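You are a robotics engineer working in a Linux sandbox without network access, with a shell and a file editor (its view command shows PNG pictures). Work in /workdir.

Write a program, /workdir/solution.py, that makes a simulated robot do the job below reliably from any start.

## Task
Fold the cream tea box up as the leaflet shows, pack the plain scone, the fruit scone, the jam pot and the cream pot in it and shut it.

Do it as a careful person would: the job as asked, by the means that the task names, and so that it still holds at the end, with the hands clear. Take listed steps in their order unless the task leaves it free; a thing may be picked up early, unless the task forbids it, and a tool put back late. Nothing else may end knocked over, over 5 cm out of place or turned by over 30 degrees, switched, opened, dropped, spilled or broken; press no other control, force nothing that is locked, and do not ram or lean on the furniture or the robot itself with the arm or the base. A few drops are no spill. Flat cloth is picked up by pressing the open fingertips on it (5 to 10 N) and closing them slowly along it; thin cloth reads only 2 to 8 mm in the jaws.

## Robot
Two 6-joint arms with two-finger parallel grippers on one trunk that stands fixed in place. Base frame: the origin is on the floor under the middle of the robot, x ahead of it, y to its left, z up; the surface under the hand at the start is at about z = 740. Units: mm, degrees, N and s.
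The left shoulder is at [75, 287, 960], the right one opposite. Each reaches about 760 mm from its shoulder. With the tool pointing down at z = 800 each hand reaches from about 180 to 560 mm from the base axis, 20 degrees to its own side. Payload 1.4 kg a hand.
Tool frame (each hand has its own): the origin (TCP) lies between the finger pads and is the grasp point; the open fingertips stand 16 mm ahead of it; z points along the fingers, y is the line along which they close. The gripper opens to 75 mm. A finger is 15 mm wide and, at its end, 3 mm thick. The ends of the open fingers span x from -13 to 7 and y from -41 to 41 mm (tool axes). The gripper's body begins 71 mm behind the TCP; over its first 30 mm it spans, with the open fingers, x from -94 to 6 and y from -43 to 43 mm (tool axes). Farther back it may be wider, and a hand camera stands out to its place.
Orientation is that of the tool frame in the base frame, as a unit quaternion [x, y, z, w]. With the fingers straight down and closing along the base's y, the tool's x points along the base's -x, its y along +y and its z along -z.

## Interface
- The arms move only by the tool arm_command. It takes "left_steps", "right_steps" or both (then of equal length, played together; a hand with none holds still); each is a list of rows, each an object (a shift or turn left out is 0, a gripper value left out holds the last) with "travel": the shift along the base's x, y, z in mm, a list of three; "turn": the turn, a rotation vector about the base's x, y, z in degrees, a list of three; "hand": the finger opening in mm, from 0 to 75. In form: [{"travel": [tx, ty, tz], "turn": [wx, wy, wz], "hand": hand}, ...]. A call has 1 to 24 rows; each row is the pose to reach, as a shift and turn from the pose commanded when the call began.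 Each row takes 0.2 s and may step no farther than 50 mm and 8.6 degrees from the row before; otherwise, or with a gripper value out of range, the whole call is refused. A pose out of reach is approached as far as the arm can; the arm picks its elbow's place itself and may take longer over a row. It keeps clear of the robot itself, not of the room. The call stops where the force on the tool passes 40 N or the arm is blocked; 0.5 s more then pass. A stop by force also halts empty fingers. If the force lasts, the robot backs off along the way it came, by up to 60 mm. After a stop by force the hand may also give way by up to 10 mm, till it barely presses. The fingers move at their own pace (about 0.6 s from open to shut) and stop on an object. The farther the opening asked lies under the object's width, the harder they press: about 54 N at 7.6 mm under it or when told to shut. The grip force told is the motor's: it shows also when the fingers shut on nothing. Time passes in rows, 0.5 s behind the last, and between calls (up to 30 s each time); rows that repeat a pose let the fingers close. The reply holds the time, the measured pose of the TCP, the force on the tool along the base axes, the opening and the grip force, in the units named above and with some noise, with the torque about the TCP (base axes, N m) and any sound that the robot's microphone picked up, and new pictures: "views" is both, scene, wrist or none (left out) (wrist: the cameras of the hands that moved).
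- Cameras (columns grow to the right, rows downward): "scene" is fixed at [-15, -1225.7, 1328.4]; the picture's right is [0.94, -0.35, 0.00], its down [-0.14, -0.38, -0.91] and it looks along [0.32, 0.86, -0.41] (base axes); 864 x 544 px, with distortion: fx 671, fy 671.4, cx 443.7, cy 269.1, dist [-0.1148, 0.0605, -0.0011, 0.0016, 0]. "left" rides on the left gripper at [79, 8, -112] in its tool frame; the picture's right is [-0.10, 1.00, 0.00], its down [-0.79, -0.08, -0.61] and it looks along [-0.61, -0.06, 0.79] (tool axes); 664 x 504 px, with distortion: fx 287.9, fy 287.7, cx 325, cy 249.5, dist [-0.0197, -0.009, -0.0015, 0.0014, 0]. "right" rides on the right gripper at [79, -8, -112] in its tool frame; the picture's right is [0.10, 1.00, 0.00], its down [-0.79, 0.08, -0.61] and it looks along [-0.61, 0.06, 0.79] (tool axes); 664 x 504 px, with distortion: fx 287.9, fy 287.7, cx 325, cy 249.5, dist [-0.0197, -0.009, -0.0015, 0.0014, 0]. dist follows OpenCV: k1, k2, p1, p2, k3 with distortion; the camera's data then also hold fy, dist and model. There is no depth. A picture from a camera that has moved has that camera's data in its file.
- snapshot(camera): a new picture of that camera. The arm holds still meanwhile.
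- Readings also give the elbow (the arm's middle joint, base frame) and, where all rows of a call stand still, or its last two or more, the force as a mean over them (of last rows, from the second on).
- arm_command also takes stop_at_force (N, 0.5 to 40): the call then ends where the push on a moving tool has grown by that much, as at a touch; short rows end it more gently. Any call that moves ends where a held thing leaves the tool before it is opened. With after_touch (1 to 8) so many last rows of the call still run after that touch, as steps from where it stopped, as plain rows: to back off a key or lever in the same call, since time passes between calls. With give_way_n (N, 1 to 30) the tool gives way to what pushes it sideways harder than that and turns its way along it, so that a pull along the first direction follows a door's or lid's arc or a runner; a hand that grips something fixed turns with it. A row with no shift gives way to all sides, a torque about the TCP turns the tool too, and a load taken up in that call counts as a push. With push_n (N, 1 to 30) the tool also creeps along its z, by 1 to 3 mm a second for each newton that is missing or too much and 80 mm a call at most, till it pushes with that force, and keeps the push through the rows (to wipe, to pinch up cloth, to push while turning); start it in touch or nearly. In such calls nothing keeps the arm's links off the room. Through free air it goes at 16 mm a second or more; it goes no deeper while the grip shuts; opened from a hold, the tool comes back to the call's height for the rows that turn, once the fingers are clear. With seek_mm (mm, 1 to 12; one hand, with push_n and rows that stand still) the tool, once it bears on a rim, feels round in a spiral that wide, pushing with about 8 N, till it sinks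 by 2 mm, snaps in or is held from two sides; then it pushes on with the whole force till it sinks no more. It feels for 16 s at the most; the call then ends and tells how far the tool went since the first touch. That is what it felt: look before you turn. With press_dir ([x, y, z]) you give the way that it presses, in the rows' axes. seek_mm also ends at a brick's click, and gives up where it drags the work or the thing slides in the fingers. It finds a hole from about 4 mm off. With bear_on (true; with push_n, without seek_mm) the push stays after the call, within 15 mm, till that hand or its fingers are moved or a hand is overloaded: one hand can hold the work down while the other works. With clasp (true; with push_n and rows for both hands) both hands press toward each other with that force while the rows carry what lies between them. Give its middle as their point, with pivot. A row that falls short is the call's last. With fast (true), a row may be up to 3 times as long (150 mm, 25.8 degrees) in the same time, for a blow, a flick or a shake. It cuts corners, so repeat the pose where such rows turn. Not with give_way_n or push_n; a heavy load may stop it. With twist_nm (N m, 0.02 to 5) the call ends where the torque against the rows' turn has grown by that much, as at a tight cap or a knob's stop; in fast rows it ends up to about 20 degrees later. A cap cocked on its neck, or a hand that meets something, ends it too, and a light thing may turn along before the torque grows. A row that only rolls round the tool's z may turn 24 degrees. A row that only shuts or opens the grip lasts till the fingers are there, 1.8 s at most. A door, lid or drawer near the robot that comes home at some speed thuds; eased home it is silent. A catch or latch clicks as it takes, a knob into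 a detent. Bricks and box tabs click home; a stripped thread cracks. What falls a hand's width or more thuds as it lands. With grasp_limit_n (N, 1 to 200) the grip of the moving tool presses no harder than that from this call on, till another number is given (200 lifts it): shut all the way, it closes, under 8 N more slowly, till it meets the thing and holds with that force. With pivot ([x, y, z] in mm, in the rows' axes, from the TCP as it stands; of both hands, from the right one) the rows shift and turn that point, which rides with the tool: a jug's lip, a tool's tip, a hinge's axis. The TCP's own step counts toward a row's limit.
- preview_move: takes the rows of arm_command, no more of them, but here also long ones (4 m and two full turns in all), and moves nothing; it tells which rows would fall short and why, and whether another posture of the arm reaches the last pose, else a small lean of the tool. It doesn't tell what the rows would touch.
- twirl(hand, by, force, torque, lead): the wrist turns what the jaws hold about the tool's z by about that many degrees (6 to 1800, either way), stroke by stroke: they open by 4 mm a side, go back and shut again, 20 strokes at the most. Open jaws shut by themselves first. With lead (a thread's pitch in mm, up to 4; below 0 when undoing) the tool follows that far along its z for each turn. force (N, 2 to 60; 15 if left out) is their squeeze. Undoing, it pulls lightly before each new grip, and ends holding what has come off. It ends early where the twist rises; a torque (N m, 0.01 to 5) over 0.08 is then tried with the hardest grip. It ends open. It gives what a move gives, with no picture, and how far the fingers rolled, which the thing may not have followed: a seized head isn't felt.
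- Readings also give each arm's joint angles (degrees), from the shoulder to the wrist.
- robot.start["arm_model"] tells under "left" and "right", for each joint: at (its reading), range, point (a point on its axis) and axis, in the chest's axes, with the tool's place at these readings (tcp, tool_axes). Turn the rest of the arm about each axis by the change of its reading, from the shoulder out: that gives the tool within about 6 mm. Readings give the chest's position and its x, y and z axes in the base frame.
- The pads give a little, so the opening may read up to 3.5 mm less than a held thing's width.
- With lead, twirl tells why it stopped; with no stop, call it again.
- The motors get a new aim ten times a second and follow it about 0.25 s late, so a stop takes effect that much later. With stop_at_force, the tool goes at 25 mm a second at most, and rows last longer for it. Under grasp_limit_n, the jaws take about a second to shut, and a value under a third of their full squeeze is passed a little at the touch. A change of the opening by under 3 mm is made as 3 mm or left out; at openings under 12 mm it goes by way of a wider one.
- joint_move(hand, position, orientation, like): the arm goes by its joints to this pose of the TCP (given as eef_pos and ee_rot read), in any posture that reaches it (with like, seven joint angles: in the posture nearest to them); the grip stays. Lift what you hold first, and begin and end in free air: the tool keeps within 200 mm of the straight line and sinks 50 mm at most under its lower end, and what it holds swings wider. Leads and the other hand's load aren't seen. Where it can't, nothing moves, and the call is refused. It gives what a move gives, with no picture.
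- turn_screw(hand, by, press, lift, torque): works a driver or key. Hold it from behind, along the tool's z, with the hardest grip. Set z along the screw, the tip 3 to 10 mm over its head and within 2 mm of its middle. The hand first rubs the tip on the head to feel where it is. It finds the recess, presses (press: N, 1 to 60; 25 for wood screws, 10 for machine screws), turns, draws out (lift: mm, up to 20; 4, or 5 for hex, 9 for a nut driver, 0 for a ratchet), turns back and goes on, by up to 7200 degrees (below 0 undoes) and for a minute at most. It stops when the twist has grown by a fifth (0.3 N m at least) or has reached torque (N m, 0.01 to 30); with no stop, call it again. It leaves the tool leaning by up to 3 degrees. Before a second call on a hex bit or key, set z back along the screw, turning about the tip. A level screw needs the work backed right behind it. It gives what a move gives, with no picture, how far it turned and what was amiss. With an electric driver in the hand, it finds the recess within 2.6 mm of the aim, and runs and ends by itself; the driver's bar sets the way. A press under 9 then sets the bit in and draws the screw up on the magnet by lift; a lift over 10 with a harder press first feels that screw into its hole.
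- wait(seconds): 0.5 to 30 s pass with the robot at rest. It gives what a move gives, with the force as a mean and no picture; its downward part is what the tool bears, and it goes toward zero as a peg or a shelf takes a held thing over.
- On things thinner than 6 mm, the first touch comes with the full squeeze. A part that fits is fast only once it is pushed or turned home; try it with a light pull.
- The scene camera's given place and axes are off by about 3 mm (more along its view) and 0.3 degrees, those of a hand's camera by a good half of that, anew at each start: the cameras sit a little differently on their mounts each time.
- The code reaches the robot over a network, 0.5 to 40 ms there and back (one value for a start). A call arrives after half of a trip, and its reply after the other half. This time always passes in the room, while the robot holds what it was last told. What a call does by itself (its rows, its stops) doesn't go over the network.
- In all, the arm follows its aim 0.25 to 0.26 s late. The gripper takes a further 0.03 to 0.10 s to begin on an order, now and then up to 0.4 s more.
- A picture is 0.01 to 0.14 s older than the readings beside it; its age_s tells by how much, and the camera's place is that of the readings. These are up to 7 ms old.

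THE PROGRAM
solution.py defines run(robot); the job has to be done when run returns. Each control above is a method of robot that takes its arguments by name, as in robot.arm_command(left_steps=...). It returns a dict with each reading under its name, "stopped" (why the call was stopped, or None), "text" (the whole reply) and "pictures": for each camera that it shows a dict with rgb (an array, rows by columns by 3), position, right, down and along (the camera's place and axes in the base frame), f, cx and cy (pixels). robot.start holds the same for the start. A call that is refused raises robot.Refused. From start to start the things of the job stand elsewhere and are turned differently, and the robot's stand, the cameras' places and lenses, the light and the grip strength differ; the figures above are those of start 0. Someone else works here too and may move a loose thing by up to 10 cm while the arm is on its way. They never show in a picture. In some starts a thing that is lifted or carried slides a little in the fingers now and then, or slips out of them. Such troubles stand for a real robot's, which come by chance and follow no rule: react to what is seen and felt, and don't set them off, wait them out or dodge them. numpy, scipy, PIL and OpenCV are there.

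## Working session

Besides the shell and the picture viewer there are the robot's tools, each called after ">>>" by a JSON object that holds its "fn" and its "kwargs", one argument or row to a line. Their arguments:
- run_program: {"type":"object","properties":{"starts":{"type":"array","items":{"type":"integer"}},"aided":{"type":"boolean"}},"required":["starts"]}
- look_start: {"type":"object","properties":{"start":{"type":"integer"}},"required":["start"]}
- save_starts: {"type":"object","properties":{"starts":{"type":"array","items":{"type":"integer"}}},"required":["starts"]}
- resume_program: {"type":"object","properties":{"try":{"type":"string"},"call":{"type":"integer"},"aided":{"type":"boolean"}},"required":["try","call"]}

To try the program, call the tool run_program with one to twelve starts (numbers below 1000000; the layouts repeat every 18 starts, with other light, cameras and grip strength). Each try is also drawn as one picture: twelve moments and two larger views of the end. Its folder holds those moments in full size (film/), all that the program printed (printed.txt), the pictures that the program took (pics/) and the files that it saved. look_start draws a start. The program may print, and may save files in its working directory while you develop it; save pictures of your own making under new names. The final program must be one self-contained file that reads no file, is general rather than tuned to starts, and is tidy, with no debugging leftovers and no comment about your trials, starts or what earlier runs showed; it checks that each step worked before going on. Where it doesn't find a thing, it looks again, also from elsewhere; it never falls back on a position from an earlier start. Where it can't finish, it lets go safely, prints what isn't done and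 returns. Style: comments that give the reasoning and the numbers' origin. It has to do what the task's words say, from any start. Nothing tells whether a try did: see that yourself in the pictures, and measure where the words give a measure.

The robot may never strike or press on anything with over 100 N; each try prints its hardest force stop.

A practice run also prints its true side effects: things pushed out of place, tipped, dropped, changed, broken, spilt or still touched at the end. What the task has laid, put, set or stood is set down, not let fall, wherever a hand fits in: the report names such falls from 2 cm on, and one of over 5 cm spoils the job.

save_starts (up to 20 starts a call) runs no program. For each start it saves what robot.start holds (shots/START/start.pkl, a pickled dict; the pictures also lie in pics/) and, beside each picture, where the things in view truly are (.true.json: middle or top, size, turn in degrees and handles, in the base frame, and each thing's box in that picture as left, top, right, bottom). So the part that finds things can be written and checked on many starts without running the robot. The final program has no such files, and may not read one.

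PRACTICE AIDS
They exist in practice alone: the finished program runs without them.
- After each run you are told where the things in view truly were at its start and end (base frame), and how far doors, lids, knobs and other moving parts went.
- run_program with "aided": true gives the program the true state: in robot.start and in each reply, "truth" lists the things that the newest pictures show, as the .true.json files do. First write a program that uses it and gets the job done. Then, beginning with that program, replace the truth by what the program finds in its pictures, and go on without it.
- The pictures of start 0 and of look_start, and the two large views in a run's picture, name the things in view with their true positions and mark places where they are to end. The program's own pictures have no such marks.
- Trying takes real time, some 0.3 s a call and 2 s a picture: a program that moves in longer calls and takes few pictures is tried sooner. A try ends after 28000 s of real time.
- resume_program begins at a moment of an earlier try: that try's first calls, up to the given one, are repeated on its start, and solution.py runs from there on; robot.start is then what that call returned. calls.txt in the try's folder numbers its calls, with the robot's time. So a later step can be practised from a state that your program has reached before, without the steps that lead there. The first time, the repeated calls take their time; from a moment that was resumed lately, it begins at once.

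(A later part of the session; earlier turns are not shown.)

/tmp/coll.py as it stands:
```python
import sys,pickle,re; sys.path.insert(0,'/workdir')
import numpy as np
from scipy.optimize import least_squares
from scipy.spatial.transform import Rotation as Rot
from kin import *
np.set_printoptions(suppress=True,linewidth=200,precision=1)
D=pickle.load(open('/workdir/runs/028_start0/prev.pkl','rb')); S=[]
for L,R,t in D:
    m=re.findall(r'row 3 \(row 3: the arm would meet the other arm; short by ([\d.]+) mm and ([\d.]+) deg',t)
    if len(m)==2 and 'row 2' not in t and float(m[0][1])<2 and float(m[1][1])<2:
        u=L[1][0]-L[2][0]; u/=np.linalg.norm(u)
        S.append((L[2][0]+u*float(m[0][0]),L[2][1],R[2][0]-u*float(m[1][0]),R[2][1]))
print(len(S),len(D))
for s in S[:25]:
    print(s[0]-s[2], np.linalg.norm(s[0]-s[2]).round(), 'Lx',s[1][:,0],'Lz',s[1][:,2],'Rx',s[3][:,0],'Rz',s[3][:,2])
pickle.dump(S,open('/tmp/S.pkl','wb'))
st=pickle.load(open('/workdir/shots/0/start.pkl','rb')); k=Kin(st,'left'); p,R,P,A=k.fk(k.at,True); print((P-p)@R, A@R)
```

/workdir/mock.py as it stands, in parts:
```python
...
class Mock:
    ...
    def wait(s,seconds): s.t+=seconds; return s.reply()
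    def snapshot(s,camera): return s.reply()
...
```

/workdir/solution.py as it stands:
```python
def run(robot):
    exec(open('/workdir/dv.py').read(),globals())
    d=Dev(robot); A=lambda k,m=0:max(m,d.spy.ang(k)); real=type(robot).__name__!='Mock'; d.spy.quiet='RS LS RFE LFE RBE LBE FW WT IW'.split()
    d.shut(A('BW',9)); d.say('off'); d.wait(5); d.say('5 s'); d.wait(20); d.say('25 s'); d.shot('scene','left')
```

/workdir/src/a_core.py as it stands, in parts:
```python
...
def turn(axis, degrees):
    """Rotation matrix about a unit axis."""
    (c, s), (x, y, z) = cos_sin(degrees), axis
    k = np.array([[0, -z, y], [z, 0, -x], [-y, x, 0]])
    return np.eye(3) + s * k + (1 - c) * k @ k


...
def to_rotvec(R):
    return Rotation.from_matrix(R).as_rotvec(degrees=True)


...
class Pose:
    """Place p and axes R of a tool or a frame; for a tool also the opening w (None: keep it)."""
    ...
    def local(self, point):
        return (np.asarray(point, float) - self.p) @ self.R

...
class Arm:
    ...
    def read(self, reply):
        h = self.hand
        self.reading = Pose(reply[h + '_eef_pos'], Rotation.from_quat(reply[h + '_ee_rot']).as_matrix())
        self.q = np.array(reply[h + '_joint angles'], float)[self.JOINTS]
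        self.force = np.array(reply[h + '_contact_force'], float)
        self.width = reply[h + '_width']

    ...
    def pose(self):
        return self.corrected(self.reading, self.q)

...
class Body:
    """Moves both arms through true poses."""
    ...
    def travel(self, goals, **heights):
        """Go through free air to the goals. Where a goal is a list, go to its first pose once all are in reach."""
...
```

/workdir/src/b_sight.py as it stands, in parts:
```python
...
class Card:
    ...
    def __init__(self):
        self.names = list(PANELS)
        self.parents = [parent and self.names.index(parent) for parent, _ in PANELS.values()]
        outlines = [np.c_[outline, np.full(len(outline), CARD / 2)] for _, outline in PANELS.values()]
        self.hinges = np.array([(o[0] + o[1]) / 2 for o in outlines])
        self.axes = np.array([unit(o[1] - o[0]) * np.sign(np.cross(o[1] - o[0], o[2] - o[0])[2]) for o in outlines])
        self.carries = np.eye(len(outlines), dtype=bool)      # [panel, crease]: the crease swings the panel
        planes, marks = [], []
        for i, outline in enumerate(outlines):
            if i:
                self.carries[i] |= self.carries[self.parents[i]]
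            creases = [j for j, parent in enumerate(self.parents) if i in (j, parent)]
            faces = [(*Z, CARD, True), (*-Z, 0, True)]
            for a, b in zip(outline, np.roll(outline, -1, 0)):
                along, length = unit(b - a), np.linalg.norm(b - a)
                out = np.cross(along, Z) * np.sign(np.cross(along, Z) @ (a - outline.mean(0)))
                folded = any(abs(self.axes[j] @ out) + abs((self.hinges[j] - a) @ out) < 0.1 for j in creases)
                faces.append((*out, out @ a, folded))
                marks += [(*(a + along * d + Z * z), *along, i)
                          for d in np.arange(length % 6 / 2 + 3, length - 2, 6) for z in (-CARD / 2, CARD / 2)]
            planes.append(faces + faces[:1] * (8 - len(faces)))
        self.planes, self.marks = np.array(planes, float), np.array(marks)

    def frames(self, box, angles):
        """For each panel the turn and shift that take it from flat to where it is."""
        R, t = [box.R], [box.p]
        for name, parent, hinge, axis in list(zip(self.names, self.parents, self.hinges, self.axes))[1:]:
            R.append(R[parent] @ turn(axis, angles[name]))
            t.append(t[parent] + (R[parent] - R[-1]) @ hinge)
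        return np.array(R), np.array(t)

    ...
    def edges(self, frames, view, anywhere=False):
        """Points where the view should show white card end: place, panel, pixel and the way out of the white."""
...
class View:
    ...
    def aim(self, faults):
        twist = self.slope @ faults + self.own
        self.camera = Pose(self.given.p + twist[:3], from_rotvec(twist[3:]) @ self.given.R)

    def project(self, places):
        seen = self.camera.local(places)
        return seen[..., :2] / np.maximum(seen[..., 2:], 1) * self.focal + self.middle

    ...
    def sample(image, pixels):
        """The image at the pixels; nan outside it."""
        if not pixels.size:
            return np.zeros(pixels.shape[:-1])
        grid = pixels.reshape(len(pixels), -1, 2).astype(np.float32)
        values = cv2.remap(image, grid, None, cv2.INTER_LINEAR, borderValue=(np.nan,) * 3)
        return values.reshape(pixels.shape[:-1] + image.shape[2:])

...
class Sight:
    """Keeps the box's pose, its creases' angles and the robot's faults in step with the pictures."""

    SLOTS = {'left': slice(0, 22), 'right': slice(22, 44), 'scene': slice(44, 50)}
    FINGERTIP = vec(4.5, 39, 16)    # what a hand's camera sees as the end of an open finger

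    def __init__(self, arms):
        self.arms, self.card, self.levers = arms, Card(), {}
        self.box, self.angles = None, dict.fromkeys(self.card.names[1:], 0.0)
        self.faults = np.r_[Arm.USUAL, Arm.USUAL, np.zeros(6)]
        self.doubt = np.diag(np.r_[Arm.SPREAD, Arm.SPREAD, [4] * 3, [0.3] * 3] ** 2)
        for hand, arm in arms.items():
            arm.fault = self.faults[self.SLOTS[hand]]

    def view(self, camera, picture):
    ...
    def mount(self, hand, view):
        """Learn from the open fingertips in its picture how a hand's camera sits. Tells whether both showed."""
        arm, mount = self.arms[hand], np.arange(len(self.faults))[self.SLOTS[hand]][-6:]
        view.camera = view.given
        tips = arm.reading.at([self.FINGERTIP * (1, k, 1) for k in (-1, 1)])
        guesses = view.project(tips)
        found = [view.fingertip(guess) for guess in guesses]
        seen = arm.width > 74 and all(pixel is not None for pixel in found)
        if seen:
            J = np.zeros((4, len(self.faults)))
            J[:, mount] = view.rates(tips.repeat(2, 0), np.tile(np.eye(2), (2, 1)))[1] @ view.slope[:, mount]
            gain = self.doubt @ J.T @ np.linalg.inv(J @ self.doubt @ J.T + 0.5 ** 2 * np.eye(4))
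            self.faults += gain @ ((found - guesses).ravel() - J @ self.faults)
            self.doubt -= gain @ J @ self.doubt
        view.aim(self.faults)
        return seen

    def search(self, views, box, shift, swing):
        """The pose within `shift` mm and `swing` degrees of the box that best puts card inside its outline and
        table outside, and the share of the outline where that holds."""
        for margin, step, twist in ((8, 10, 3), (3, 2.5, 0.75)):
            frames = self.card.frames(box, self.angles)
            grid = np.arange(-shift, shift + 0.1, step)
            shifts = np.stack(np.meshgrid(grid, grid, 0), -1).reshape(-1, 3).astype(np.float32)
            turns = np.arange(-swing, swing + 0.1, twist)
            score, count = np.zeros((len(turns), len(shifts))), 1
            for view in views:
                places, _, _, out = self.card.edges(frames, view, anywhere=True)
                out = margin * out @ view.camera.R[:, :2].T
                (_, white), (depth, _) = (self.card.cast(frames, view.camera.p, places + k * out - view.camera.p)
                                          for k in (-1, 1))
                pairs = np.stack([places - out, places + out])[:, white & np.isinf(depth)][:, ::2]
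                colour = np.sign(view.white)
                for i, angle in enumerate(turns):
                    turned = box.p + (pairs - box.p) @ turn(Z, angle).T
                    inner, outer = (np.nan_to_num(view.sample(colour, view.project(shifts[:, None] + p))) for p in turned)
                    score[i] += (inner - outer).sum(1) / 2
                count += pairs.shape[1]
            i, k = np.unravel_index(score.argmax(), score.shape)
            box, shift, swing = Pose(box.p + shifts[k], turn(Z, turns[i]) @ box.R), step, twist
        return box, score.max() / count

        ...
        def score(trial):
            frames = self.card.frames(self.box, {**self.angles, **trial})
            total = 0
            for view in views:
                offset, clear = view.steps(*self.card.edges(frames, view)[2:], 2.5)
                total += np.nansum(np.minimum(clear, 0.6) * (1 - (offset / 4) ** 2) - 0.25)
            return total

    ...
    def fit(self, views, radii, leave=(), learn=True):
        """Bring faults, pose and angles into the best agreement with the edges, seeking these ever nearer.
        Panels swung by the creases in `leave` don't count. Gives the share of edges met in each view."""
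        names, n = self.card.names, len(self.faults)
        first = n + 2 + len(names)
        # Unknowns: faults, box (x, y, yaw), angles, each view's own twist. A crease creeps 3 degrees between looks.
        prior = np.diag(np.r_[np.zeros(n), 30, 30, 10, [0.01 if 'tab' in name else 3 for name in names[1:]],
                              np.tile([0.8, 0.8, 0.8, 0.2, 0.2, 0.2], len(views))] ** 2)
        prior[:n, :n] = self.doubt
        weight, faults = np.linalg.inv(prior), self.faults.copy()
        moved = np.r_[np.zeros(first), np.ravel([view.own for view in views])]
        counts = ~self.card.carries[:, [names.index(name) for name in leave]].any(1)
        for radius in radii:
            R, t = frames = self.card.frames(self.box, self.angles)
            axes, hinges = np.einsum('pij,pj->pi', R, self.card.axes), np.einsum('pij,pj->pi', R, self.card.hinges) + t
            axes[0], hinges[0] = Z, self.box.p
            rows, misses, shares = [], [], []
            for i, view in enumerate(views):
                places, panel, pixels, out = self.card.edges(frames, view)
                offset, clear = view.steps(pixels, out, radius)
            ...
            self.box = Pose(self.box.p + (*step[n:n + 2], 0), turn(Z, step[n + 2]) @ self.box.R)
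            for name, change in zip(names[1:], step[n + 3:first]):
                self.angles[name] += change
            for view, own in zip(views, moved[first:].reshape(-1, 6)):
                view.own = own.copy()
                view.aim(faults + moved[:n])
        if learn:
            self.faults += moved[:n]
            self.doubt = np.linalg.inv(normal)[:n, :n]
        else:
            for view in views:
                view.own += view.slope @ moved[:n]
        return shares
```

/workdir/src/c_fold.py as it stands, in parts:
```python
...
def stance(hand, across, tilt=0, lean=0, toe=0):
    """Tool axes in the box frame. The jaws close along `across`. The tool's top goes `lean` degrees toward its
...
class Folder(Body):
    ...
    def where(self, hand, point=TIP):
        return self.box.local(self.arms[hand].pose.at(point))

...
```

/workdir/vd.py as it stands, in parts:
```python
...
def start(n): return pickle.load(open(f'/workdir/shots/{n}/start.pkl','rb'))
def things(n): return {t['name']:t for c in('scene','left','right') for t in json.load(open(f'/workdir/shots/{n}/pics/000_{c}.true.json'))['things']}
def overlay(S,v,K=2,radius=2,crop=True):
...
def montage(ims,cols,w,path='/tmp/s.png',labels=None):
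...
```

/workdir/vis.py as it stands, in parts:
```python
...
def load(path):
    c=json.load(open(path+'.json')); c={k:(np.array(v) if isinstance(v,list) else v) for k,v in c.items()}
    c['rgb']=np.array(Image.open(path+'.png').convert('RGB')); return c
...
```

View /tmp/s.png

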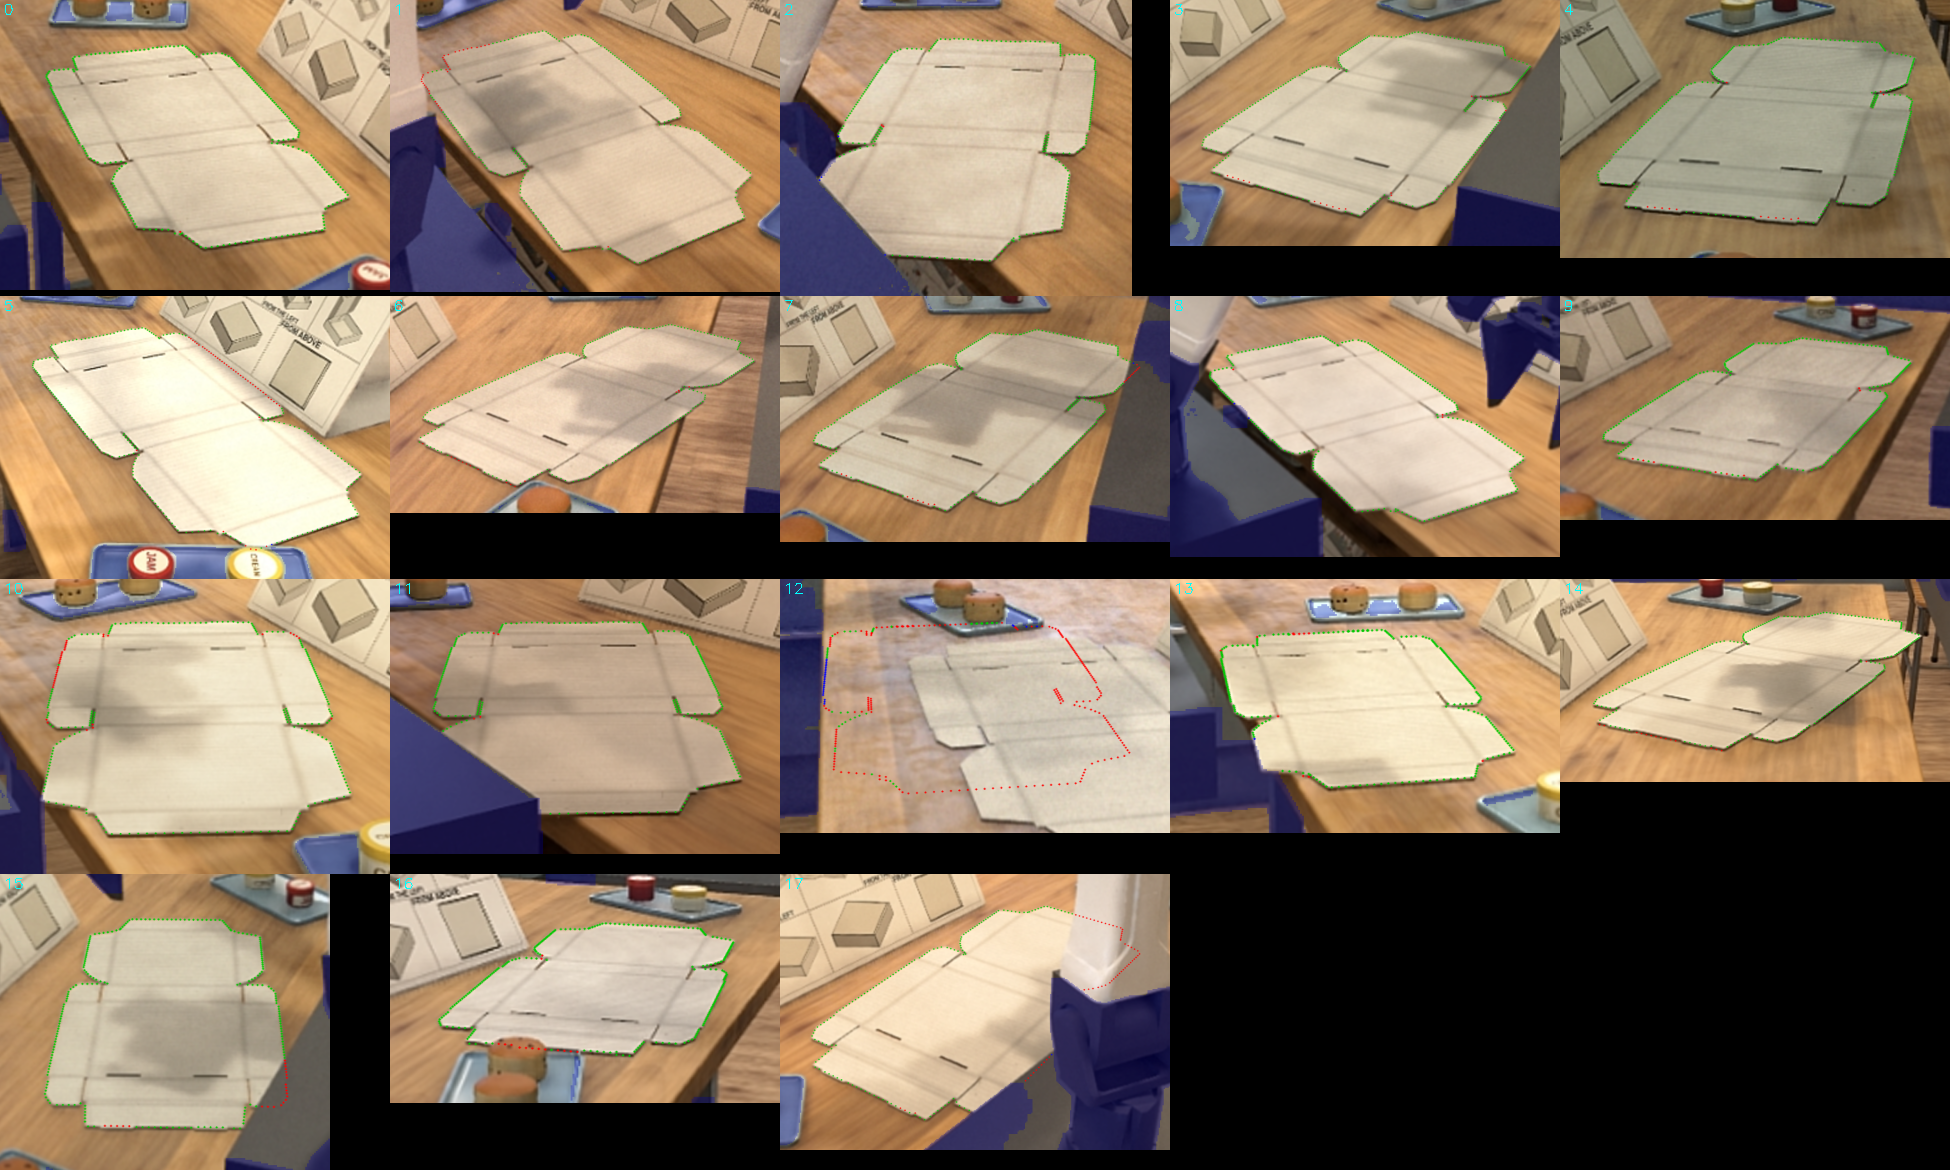

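```bash
cd /workdir; python3 - <<'E'
p='/workdir/src/b_sight.py'; s=open(p).read()
s=s.replace("creases = [j for j, parent in enumerate(self.parents) if i in (j, parent)]","creases = [j for j, name in enumerate(self.names) if j == i or self.parents[j] == i and 'tab' not in name]")
s=s.replace("vec(4.5, 39, 16)","vec(4.5, 39.55, 16)")
s=s.replace("""        self.doubt = np.diag(np.r_[Arm.SPREAD, Arm.SPREAD, [4] * 3, [0.3] * 3] ** 2)
""","""        # Covariance of the faults and of the box's x, y and yaw.
        self.doubt = np.diag(np.r_[Arm.SPREAD, Arm.SPREAD, [4] * 3, [0.3] * 3, 30, 30, 10] ** 2)
""")
s=s.replace("""            J = np.zeros((4, len(self.faults)))
""","""            J = np.zeros((4, len(self.doubt)))
""")
s=s.replace("""            self.faults += gain @ ((found - guesses).ravel() - J @ self.faults)
""","""            self.faults += gain[:-3] @ ((found - guesses).ravel() - J[:, :-3] @ self.faults)
""")
s=s.replace("""        prior = np.diag(np.r_[np.zeros(n), 30, 30, 10, [0.01""","""        prior = np.diag(np.r_[np.zeros(n), 0.3, 0.3, 0.1, [0.01""")
s=s.replace("prior[:n, :n] = self.doubt","prior[:n + 3, :n + 3] += self.doubt")
s=s.replace("np.linalg.inv(normal)[:n, :n]","np.linalg.inv(normal)[:n + 3, :n + 3]")
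s=s.replace("""                colour = np.sign(view.white)
""","""                colour = np.where(np.isnan(view.white), np.nan, np.log(view.tint.clip(1.05, 1.6)) / 0.42).astype(np.float32)
""")
s=s.replace("""                    inner, outer = (np.nan_to_num(view.sample(colour, view.project(shifts[:, None] + p))) for p in turned)
                    score[i] += (inner - outer).sum(1) / 2
""","""                    inner, outer = (view.sample(colour, view.project(shifts[:, None] + p)) for p in turned)
                    score[i] += np.nansum(inner - outer, 1)
""")
s=s.replace('''    def search(self, views''','''    def release(self):
        """The box may have moved."""
        self.doubt[-3:], self.doubt[:, -3:] = 0, 0
        self.doubt[-3:, -3:] = np.diag(vec(30, 30, 10) ** 2)

    def align(self, view, shift, swing):
        """Shift and turn a view's camera, whose place is not yet known well, until it sees the box where it is."""
        box = self.search([view], self.box, shift, swing)[0]
        view.own += np.r_[self.box.at(box.local(view.camera.p)) - view.camera.p, 0, 0, self.box.yaw - box.yaw]
        view.aim(self.faults)

    def search(self, views''')
open(p,'w').write(s)
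E
cat > /tmp/v2.py <<'E'
exec(open('/workdir/vd.py').read())
for run,n in (('003_start0',0),('003_start1',1)):
    st=start(n); arms={h:Arm(st,h) for h in HANDS}; S=Sight(arms); b=things(n)['cream tea box']
    V={c:S.view(c,p) for c,p in st['pictures'].items()}
    [S.mount(h,V[h]) for h in HANDS]
    S.box=S.search([V['left']],Pose((430,0,740),np.eye(3)),220,51)[0]; S.align(V['right'],60,9)
    print(S.fit([V['left'],V['right']],(14,10,6,4,2,2)),S.box.p,S.box.yaw,b['centre'])
    log=pickle.load(open(f'/workdir/runs/{run}/log.pkl','rb')); ims=[]
    for i,l in enumerate(log):
        r=l['reply']
        for a in arms.values(): a.read(r)
        for h in HANDS:
            if h in r['pictures']:
                t=time.time(); v=S.view(h,r['pictures'][h]); c0=v.camera; tip=c0.local(arms[h].pose.at(TIP)); b0=S.box; p0=b0.local(c0.at(tip))
                S.align(v,20,3)
                sh=S.fit([v],(10,6,3,2,2)); c=v.camera
                print(i,h[0],np.round(sh,2),'tip miss',S.box.local(c.at(tip))-p0,'turn',to_rotvec(S.box.R.T@c.R@c0.R.T@b0.R),'own',v.own,f'{time.time()-t:.1f}s')
                if i%5==1: ims.append(overlay(S,v,1,crop=False))
    print(S.box.p,S.box.yaw)
    for h in HANDS: print(h,arms[h].fault)
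montage(ims,3,664)
E
python3 /tmp/v2.py
```

```text
[np.float64(0.92), np.float64(0.9411764705882353)] [444.39  -2.54 740.  ] -6.910864809656789 [443.0, 8.0, 741.0]
1 l [0.93] tip miss [-2.11 -8.25  2.28] turn [-0.66 -0.03  0.31] own [-0.09 -0.1   0.1  -0.09 -0.02  0.13] 0.1s
2 l [0.82] tip miss [-1.25 -1.19 -0.42] turn [-0.    0.29 -0.3 ] own [-0.11 -0.02 -0.03  0.03  0.06 -0.14] 0.1s
3 l [0.9] tip miss [ 0.51  1.64 -1.02] turn [0.38 0.07 0.37] own [ 0.11  0.28 -0.27  0.16 -0.04  0.23] 0.1s
4 l [0.9] tip miss [-0.64 -0.66 -0.3 ] turn [-0.12  0.19  0.14] own [-0.08 -0.1   0.01 -0.07  0.06  0.05] 0.1s
5 l [0.93] tip miss [-2.32  0.61 -0.76] turn [-0.04  0.03 -0.21] own [-0.44  0.17 -0.06 -0.01  0.05 -0.11] 0.1s
6 l [0.9] tip miss [ 0.9   2.21 -0.67] turn [ 0.09 -0.16  0.14] own [ 0.18  0.65 -0.02  0.05 -0.06  0.08] 0.0s
7 l [0.83] tip miss [-0.09 -0.41  0.47] turn [-0.06 -0.09 -0.43] own [ 0.    0.07  0.21 -0.03 -0.05 -0.24] 0.1s
8 l [0.88] tip miss [-0.24 -0.91 -0.46] turn [-0.04  0.12  0.43] own [-0.06 -0.45 -0.33 -0.03  0.09  0.23] 0.1s
9 l [0.87] tip miss [-0.32  0.8   0.22] turn [ 0.09  0.01 -0.22] own [-0.02  0.36  0.19  0.08 -0.01 -0.11] 0.1s
10 l [0.86] tip miss [-5.55  1.47 -3.91] turn [0.22 0.57 0.18] own [-1.69  0.1  -1.59  0.26  0.41  0.09] 0.1s
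11 l [0.87] tip miss [ 0.71 -2.03  1.57] turn [-0.13 -0.24  0.02] own [ 0.05 -0.85  0.75 -0.16 -0.15 -0.01] 0.1s
12 l [0.92] tip miss [ 0.63 -0.98 -0.45] turn [ 0.06  0.04 -0.26] own [ 0.13 -0.39 -0.26  0.03 -0.03 -0.14] 0.1s
13 l [0.89] tip miss [0.3  0.47 0.06] turn [ 0.01 -0.06 -0.18] own [ 0.22  0.16  0.07  0.01 -0.05 -0.11] 0.1s
14 l [0.9] tip miss [ 1.11  1.33 -0.34] turn [0.23 0.01 0.33] own [ 0.64  0.45 -0.27  0.18 -0.07  0.22] 0.1s
15 l [0.9] tip miss [ 0.09  0.11 -1.01] turn [ 0.12  0.09 -0.08] own [ 0.14 -0.12 -0.7   0.08  0.02 -0.04] 0.1s
16 l [0.91] tip miss [ 0.   -0.24 -0.37] turn [ 0.04  0.09 -0.1 ] own [ 0.09 -0.22 -0.3   0.03  0.05 -0.06] 0.0s
17 l [0.84] tip miss [0.19 1.91 0.92] turn [0.22 0.05 0.38] own [ 0.36  0.54  0.32  0.17 -0.09  0.21] 0.0s
18 l [0.85] tip miss [-0.4   0.57  0.13] turn [0.07 0.02 0.1 ] own [-0.12  0.21  0.01  0.05 -0.    0.07] 0.1s
19 l [0.87] tip miss [-0.03  0.25 -0.93] turn [ 0.07 -0.1   0.08] own [-0.12  0.05 -0.8   0.06 -0.08  0.04] 0.1s
20 l [0.82] tip miss [ 0.99  0.92 -0.23] turn [ 0.12 -0.05  0.04] own [ 0.49  0.34 -0.19  0.07 -0.07  0.03] 0.1s
21 l [0.92] tip miss [ 0.01 -0.94 -0.61] turn [0.11 0.04 0.05] own [-0.05 -0.61 -0.55  0.08  0.02  0.02] 0.1s
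22 l [0.89] tip miss [ 0.53  0.35 -0.19] turn [ 0.12 -0.06  0.22] own [ 0.24  0.14 -0.12  0.1  -0.07  0.14] 0.1s
24 r [0.89] tip miss [ 1.11 -0.98 -1.11] turn [-0.06  0.2  -0.28] own [ 0.1  -0.06 -0.2  -0.02  0.03 -0.11] 0.1s
25 r [0.91] tip miss [-3.24 -1.02  2.26] turn [ 0.26 -0.19 -0.27] own [-0.34 -0.11  0.3  -0.01  0.04 -0.02] 0.1s
26 r [0.8] tip miss [-0.42  0.09 -0.48] turn [-0.11  0.17  0.08] own [-0.04  0.03 -0.18 -0.01  0.07  0.05] 0.1s
27 r [0.82] tip miss [-0.39  0.58  0.54] turn [-0.06  0.24  0.28] own [-0.14  0.07  0.28 -0.01  0.08  0.15] 0.1s
28 r [0.9] tip miss [ 0.91 -0.85 -0.54] turn [-0.13 -0.15  0.16] own [ 0.21 -0.27 -0.25 -0.08 -0.07  0.08] 0.1s
29 r [0.83] tip miss [-0.51  2.21 -0.19] turn [ 0.18  0.02 -0.06] own [ 0.01  0.9  -0.27  0.14  0.03  0.  ] 0.1s
30 r [0.81] tip miss [ 0.7  -0.41 -0.22] turn [-0.04 -0.04  0.24] own [ 0.17 -0.17 -0.17 -0.03 -0.02  0.14] 0.1s
31 r [0.82] tip miss [-0.63 -0.2  -0.22] turn [ 0.15 -0.03  0.03] own [-0.34 -0.24 -0.12  0.1  -0.02  0.04] 0.1s
32 r [0.82] tip miss [-0.15  1.65  0.29] turn [ 0.22 -0.07 -0.32] own [-0.01  0.54  0.08  0.12 -0.04 -0.17] 0.1s
33 r [0.88] tip miss [ 0.9  -0.21 -0.26] turn [-0.09  0.17  0.23] own [ 0.36  0.01 -0.18 -0.03  0.08  0.11] 0.1s
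34 r [0.91] tip miss [-1.53  0.92 -0.04] turn [-0.08  0.21  0.1 ] own [-0.48  0.52 -0.2   0.02  0.15  0.08] 0.1s
35 r [0.88] tip miss [-1.2   0.35 -0.42] turn [-0.01  0.19  0.09] own [-0.43  0.22 -0.23  0.03  0.14  0.08] 0.1s
36 r [0.78] tip miss [ 0.42 -1.14  0.36] turn [-0.03 -0.21 -0.36] own [ 0.1  -0.5   0.25 -0.05 -0.12 -0.22] 0.1s
37 r [0.85] tip miss [ 1.48 -0.81  0.49] turn [ 0.02 -0.05 -0.13] own [ 0.69 -0.47  0.34 -0.   -0.08 -0.13] 0.1s
38 r [0.82] tip miss [ 0.2   1.62 -0.73] turn [0.11 0.03 0.38] own [-0.13  0.76 -0.54  0.13  0.02  0.25] 0.1s
39 r [0.92] tip miss [ 0.89  0.49 -0.65] turn [0.05 0.2  0.23] own [ 0.32  0.24 -0.4   0.01  0.09  0.08] 0.1s
40 r [0.83] tip miss [0.27 0.06 0.07] turn [ 0.01 -0.04 -0.02] own [ 0.11  0.02  0.03  0.01 -0.04 -0.02] 0.1s
41 r [0.91] tip miss [ 0.23 -0.39  0.56] turn [ 0.02 -0.21 -0.06] own [-0.08 -0.23  0.31 -0.02 -0.15 -0.04] 0.1s
42 r [0.89] tip miss [-0.97 -0.62  0.27] turn [-0.08  0.01 -0.07] own [-0.53 -0.16  0.26 -0.07  0.01 -0.05] 0.1s
43 r [0.8] tip miss [-0.46  1.01 -0.03] turn [ 0.14 -0.06 -0.15] own [-0.13  0.45  0.06  0.12 -0.07 -0.08] 0.0s
44 r [0.91] tip miss [-0.68  1.29  0.33] turn [ 0.09  0.02 -0.18] own [-0.14  0.58  0.27  0.08  0.01 -0.06] 0.1s
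45 r [0.74] tip miss [ 2.04 -1.55  0.38] turn [-0.12 -0.16  0.11] own [ 0.64 -0.7   0.39 -0.11 -0.14 -0.01] 0.1s
[443.42   0.12 740.  ] -4.4579097477131375
left [ 0.3   0.05 -1.16 -0.98 -0.35  4.52  0.04  0.07  0.98  0.79 -3.17 -0.31 -0.09 -0.53  0.02  0.69  1.16  1.17  1.72 -0.11 -0.11 -0.04]
right [-0.44  0.15 -0.2   0.72  1.19 -4.99  0.03  0.08  0.88  0.55  2.65  1.12  1.59 -0.19  0.64  0.38 -1.15  0.39  3.2  -0.02 -0.16  0.04]
[np.float64(0.8631921824104235), np.float64(0.9369369369369369)] [397.16  62.57 740.  ] -5.216390935705153 [393.0, 63.0, 741.0]
1 l [0.89] tip miss [0.31 2.58 0.53] turn [0.01 0.17 0.55] own [ 0.1   0.33  0.03  0.08 -0.06  0.21] 0.0s
2 l [0.94] tip miss [-3.38 -0.55  0.9 ] turn [ 0.51  0.73 -0.51] own [-0.33  0.19  0.19  0.13 -0.   -0.14] 0.0s
3 l [0.91] tip miss [-0.49 -0.3   0.3 ] turn [-0.02 -0.03 -0.06] own [-0.19 -0.11  0.09 -0.02 -0.01 -0.05] 0.1s
4 l [0.9] tip miss [-1.1  -0.49 -0.2 ] turn [-0.1   0.22 -0.34] own [-0.11 -0.03 -0.06 -0.01  0.06 -0.17] 0.0s
5 l [0.92] tip miss [-0.49  1.61 -0.72] turn [0.37 0.11 0.22] own [-0.09  0.27 -0.09  0.19  0.    0.15] 0.1s
6 l [0.86] tip miss [-0.21  1.29 -0.76] turn [-0.02 -0.03  0.  ] own [ 0.02  0.62 -0.48 -0.01 -0.01  0.01] 0.0s
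7 l [0.89] tip miss [-0.19 -0.03 -0.06] turn [0.05 0.11 0.2 ] own [ 0.09 -0.02 -0.05  0.03  0.02  0.1 ] 0.0s
8 l [0.91] tip miss [-1.36 -0.27 -0.11] turn [-0.08  0.03 -0.29] own [-0.54  0.03 -0.05 -0.05  0.06 -0.16] 0.0s
9 l [0.94] tip miss [ 0.83  0.16 -0.48] turn [-0.05 -0.11  0.33] own [ 0.13 -0.01 -0.22  0.02 -0.05  0.18] 0.1s
10 l [0.85] tip miss [-0.25  0.51 -0.48] turn [ 0.08  0.04 -0.13] own [ 0.04  0.21 -0.15  0.06  0.   -0.07] 0.0s
11 l [0.88] tip miss [-0.32  0.66 -0.2 ] turn [ 0.11 -0.07 -0.17] own [-0.03  0.35 -0.07  0.09 -0.07 -0.09] 0.0s
12 l [0.82] tip miss [-0.16  0.72  0.13] turn [0.06 0.05 0.3 ] own [0.06 0.28 0.08 0.05 0.02 0.19] 0.1s
13 l [0.92] tip miss [ 0.32 -1.07 -0.11] turn [-0.03 -0.12  0.05] own [ 0.01 -0.57 -0.19 -0.04 -0.08  0.03] 0.1s
14 l [0.79] tip miss [ 0.73  1.55 -0.44] turn [ 0.06 -0.14 -0.17] own [ 0.36  0.75 -0.43  0.06 -0.11 -0.11] 0.0s
15 l [0.9] tip miss [ 0.52 -0.59 -0.26] turn [-0.02  0.09  0.2 ] own [ 0.3  -0.42 -0.21 -0.02  0.06  0.12] 0.1s
16 l [0.84] tip miss [-0.4   1.5  -0.28] turn [ 0.06 -0.03 -0.26] own [ 0.    0.66 -0.22  0.08 -0.03 -0.11] 0.1s
17 l [0.86] tip miss [-1.24 -1.35 -0.6 ] turn [0.1  0.05 0.07] own [-0.64 -0.73 -0.5   0.06  0.06  0.02] 0.1s
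18 l [0.85] tip miss [ 0.34 -0.39  0.04] turn [0.01 0.11 0.18] own [ 0.27 -0.24 -0.01  0.01  0.06  0.11] 0.1s
19 l [0.91] tip miss [ 0.93 -0.51 -0.03] turn [-0.03 -0.13  0.08] own [ 0.31 -0.24 -0.03 -0.04 -0.11  0.04] 0.0s
20 l [0.89] tip miss [ 0.71 -0.25  0.01] turn [ 0.04 -0.03  0.31] own [ 0.32 -0.24 -0.01  0.03 -0.04  0.19] 0.1s
21 l [0.82] tip miss [-1.18  0.08  0.53] turn [ 0.05  0.1  -0.32] own [-0.55  0.16  0.57  0.05  0.08 -0.19] 0.1s
22 l [0.82] tip miss [ 0.36  0.38 -0.01] turn [ 0.04 -0.11 -0.08] own [ 0.12  0.15 -0.04  0.03 -0.1  -0.05] 0.1s
24 r [0.77] tip miss [-0.31 -2.32  0.63] turn [ 0.07 -0.63 -0.  ] own [-0.   -0.3   0.26 -0.05 -0.13 -0.01] 0.1s
25 r [0.87] tip miss [-0.08 -1.32 -2.03] turn [-0.46  0.14 -0.11] own [-0.06 -0.15 -0.15 -0.14  0.05 -0.06] 0.0s
26 r [0.84] tip miss [-0.94 -1.08 -0.26] turn [-0.06  0.28  0.11] own [-0.06 -0.1  -0.07 -0.01  0.08  0.04] 0.1s
27 r [0.79] tip miss [ 1.62 -0.74 -0.48] turn [-0.14 -0.12 -0.24] own [ 0.39 -0.27 -0.12 -0.1  -0.1  -0.15] 0.0s
28 r [0.84] tip miss [ 0.42 -1.48 -0.73] turn [-0.17 -0.13 -0.06] own [ 0.1  -0.42 -0.48 -0.11 -0.03 -0.06] 0.1s
29 r [0.86] tip miss [5.51 2.21 8.84] turn [ 0.83 -0.83 -0.03] own [ 0.72 -0.03  1.59  0.13 -0.39  0.05] 0.0s
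30 r [0.77] tip miss [-1.13  2.4  -0.79] turn [-0.43  0.05 -0.09] own [-0.38  1.12 -0.59 -0.21  0.02 -0.05] 0.0s
31 r [0.78] tip miss [-0.56 -0.53 -1.86] turn [-0.26  0.01 -0.18] own [ 0.05  0.04 -1.09 -0.17  0.   -0.1 ] 0.0s
32 r [0.82] tip miss [2.22 1.71 1.64] turn [ 0.25 -0.21  0.27] own [ 0.45  0.38  0.78  0.14 -0.19  0.13] 0.0s
33 r [0.81] tip miss [-0.7  -0.16  0.8 ] turn [-0.12 -0.01 -0.12] own [-0.41  0.06  0.69 -0.08 -0.   -0.06] 0.1s
34 r [0.79] tip miss [-0.69 -1.08 -1.08] turn [-0.23  0.09  0.11] own [-0.26 -0.4  -0.46 -0.17  0.08  0.07] 0.0s
35 r [0.86] tip miss [ 0.5   0.02 -1.16] turn [-0.02  0.04 -0.04] own [ 0.34  0.05 -0.88 -0.03  0.04 -0.04] 0.1s
36 r [0.83] tip miss [ 0.14  0.11 -0.65] turn [-0.1  -0.05  0.16] own [ 0.14  0.06 -0.43 -0.09 -0.03  0.1 ] 0.0s
37 r [0.86] tip miss [ 0.12 -1.79  0.01] turn [-0.24  0.07 -0.35] own [-0.   -0.65  0.11 -0.19  0.05 -0.24] 0.1s
38 r [0.73] tip miss [ 0.4  -1.44 -0.63] turn [-0.08  0.04  0.05] own [ 0.1  -0.59 -0.34 -0.08  0.02 -0.01] 0.1s
39 r [0.84] tip miss [-0.21  0.11 -0.19] turn [-0.08  0.03 -0.12] own [-0.11  0.14 -0.08 -0.06  0.04 -0.06] 0.1s
40 r [0.86] tip miss [-0.    0.27 -1.03] turn [-0.14  0.07 -0.08] own [ 0.1   0.31 -0.79 -0.11  0.07 -0.04] 0.1s
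41 r [0.74] tip miss [1.01 1.25 0.71] turn [ 0.08 -0.2  -0.28] own [ 0.39  0.46  0.56  0.03 -0.12 -0.21] 0.1s
42 r [0.79] tip miss [ 0.56 -0.83  0.48] turn [ 0.03 -0.14  0.13] own [ 0.1  -0.49  0.3  -0.01 -0.12  0.05] 0.1s
43 r [0.78] tip miss [0.03 0.7  0.03] turn [ 0.06 -0.08  0.14] own [-0.01  0.26 -0.09  0.05 -0.07  0.09] 0.1s
44 r [0.83] tip miss [-0.67 -0.58  0.3 ] turn [-0.09  0.12 -0.03] own [-0.15 -0.17  0.13 -0.06  0.07 -0.02] 0.0s
45 r [0.88] tip miss [-1.6  -0.17  0.21] turn [-0.15  0.22  0.08] own [-0.67  0.12  0.12 -0.09  0.19  0.04] 0.0s
[396.6   60.74 740.  ] -4.21633739104707
left [-0.67 -0.53 -0.37 -1.24 -1.94  2.51  0.04  0.17  0.98  0.79 -0.28  0.56  0.33 -1.14  0.2   0.42 -0.95 -0.77  1.27 -0.22  0.02  0.04]
right [-0.87 -0.37  0.08 -1.87 -1.25 -2.78  0.02  0.19  1.04  0.63 -0.19 -0.17 -0.36 -0.26  1.13 -0.33 -0.01  0.72  0.61  0.1   0.11  0.  ]
```

```bash
cd /workdir
python3 - <<'E'
p='/workdir/src/b_sight.py'; s=open(p).read()
s=s.replace('''    def release(self):
        """The box may have moved."""
''','''    def release(self, box):
        """Forget where the box was; it is now somewhere near this pose."""
        self.box = self.kept = box
''')
s=s.replace("self.box, self.angles = None, dict.fromkeys(self.card.names[1:], 0.0)","self.box = self.kept = None     # the pose being worked out, and the one that the last look ended with\n        self.angles = dict.fromkeys(self.card.names[1:], 0.0)")
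s=s.replace("""        # Unknowns: faults, box (x, y, yaw), angles, each view's own twist. A crease creeps 3 degrees between looks.
        prior = np.diag(np.r_[np.zeros(n), 0.3, 0.3, 0.1, [0.01 if 'tab' in name else 3 for name in names[1:]],
                              np.tile([0.8, 0.8, 0.8, 0.2, 0.2, 0.2], len(views))] ** 2)
""","""        # Unknowns: faults, box (x, y, yaw), angles, each view's own twist. A crease that was folded creeps.
        creep = [0.01 if 'tab' in name else 0.5 if abs(self.angles[name]) < 3 else 3 for name in names[1:]]
        prior = np.diag(np.r_[np.zeros(n), 0.3, 0.3, 0.1, creep, ([0.8] * 3 + [0.2] * 3) * len(views)] ** 2)
""")
s=s.replace("""        counts = ~self""","""        moved[n:n + 3] = *(self.box.p - self.kept.p)[:2], to_rotvec(self.box.R @ self.kept.R.T)[2]
        counts = ~self""")
s=s.replace("""            self.doubt = np.linalg.inv(normal)[:n + 3, :n + 3]""","""            self.kept, self.doubt = self.box, np.linalg.inv(normal)[:n + 3, :n + 3]""")
s=s.replace("def search(self, views, box, shift, swing):","def search(self, views, box, shift, swing, leave=()):")
s=s.replace("places, _, _, out = self.card.edges(frames, view, anywhere=True)","places, panel, _, out = self.card.edges(frames, view, anywhere=True)")
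s=s.replace("[:, white & np.isinf(depth)][:, ::2]","[:, white & np.isinf(depth) & counts[panel]][:, ::2]")
s=s.replace("""        for margin, step, twist in ((8""","""        counts = self.card.unmoved(leave)
        for margin, step, twist in ((8""")
s=s.replace("counts = ~self.card.carries[:, [names.index(name) for name in leave]].any(1)","counts = self.card.unmoved(leave)")
s=s.replace('''    def frames(self, box, angles):''','''    def unmoved(self, creases):
        """Which panels none of these creases swings."""
        return ~self.carries[:, [self.names.index(name) for name in creases]].any(1)

    def frames(self, box, angles):''')
open(p,'w').write(s)
E
cat > /tmp/survey.py <<'E'
import pickle
def run(robot):
    for f in ('a_core','b_sight','c_fold'): exec(open(f'/workdir/src/{f}.py').read(),globals())
    b=Body(robot); log=[dict(robot.start)]
    P=[{h:Pose((300,150*SIGN[h],1010),DOWN,75) for h in HANDS},
       {h:Pose((370,310*SIGN[h],950),turn(Z,35*SIGN[h])@DOWN,75) for h in HANDS},
       {h:Pose((380,170*SIGN[h]-20,900),stance(h,X,0,10),0) for h in HANDS}]
    for g in P:
        b.travel(g,left=930,right=930); b.wait(0.5)
        for h in HANDS: log.append(robot.snapshot(camera=h))
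    pickle.dump(log,open('log.pkl','wb'))
E
cp /tmp/survey.py solution.py; sed -i 's/s.start=pickle.load(open(f.\/workdir\/shots\/{start}/s.start=pickle.load(open(f'"'"'\/workdir\/shots\/{start}/' mock.py; cat > /tmp/m.py <<'E'
import sys; sys.path.insert(0,'/workdir'); import mock,runpy,numpy as np,os
os.chdir('/tmp')
for n in range(18):
    m=mock.Mock((400,0,0),n)
    try: runpy.run_path('/workdir/solution.py')['run'](m); print(n,np.round(m.worst),round(m.t),m.start['left_eef_pos'],m.start['right_eef_pos'],m.start['left_ee_rot'],m.start['right_ee_rot'])
    except Exception as e: print(n,'ERR',repr(e))
E
python3 /tmp/m.py
```

```text
0 [54. 99.  3.] 9 [259.0, 88.0, 1010.8] [300.8, -145.1, 1018.4] [0.002, 1.0, 0.001, 0.001] [-0.001, 1.0, 0.003, 0.001]
1 [99. 99.  5.] 9 [358.0, 165.0, 953.1] [308.5, -126.5, 983.2] [0.003, 1.0, -0.003, -0.001] [-0.001, 1.0, 0.002, 0.0]
2 [99. 99.  5.] 10 [231.4, 493.1, 1002.7] [359.9, -476.3, 951.9] [0.0, 1.0, 0.005, -0.001] [0.001, 1.0, -0.005, 0.001]
3 [99. 99.  3.] 10 [296.4, 155.0, 1019.9] [353.1, -486.0, 951.9] [0.001, 1.0, 0.0, 0.002] [0.002, 1.0, -0.006, 0.0]
4 [99. 99.  3.] 9 [250.5, 107.4, 1022.4] [348.9, -182.7, 952.9] [0.002, 1.0, -0.002, -0.001] [-0.001, 1.0, 0.0, -0.003]
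5 [99. 99.  2.] 10 [296.1, 401.9, 950.2] [313.3, -240.3, 1025.6] [-0.001, 1.0, 0.004, -0.002] [0.0, 1.0, 0.001, -0.001]
6 [99. 99.  4.] 10 [326.4, 223.8, 1014.1] [351.4, -488.4, 950.1] [0.002, 1.0, 0.0, 0.002] [0.001, 1.0, -0.004, 0.002]
7 [99. 99.  5.] 10 [344.9, 194.8, 952.8] [286.4, -422.3, 993.0] [0.002, 1.0, -0.001, 0.003] [0.002, 1.0, -0.004, 0.0]
8 [99. 99.  5.] 11 [278.0, 436.8, 999.0] [299.9, -555.5, 953.5] [-0.002, 1.0, 0.003, 0.001] [0.001, 1.0, -0.004, -0.001]
9 [90. 99.  5.] 10 [329.5, 214.8, 953.1] [269.9, -43.0, 999.5] [0.001, 1.0, -0.001, -0.004] [0.0, 1.0, 0.001, 0.001]
10 [99. 99.  5.] 9 [312.9, 118.2, 952.8] [349.0, -184.2, 952.6] [0.002, 1.0, -0.002, 0.001] [-0.001, 1.0, 0.002, 0.0]
11 [99. 99.  5.] 11 [342.8, 195.4, 977.6] [343.8, -505.0, 951.9] [0.002, 1.0, -0.003, 0.0] [0.002, 1.0, -0.004, 0.001]
12 [99. 99.  5.] 10 [291.2, 414.2, 953.0] [368.5, -314.4, 953.3] [-0.002, 1.0, 0.004, 0.001] [-0.002, 1.0, 0.002, -0.002]
13 [99. 99.  5.] 10 [279.2, 435.0, 985.1] [292.0, -162.4, 983.6] [-0.001, 1.0, 0.005, 0.0] [0.0, 1.0, 0.001, 0.0]
14 [99. 99.  5.] 10 [304.7, 253.3, 981.8] [326.0, -74.9, 952.9] [0.001, 1.0, 0.003, 0.003] [-0.001, 1.0, 0.004, 0.002]
15 [99. 99.  5.] 10 [324.9, 224.2, 1002.5] [350.3, -495.1, 952.8] [0.001, 1.0, -0.003, 0.0] [0.002, 1.0, -0.005, 0.001]
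16 [99. 99.  3.] 10 [251.9, 107.5, 1018.9] [374.7, -217.1, 953.8] [0.002, 1.0, 0.0, 0.002] [-0.001, 1.0, 0.002, 0.002]
17 [63. 99.  2.] 9 [279.0, 183.2, 1027.5] [263.9, -68.9, 1005.9] [0.001, 1.0, -0.001, -0.001] [-0.002, 1.0, 0.003, 0.0]
```

```bash
cd /workdir; sed -i 's/150\*SIGN\[h\],1010/150*SIGN[h],985/' solution.py
```

```text
(no output)
```

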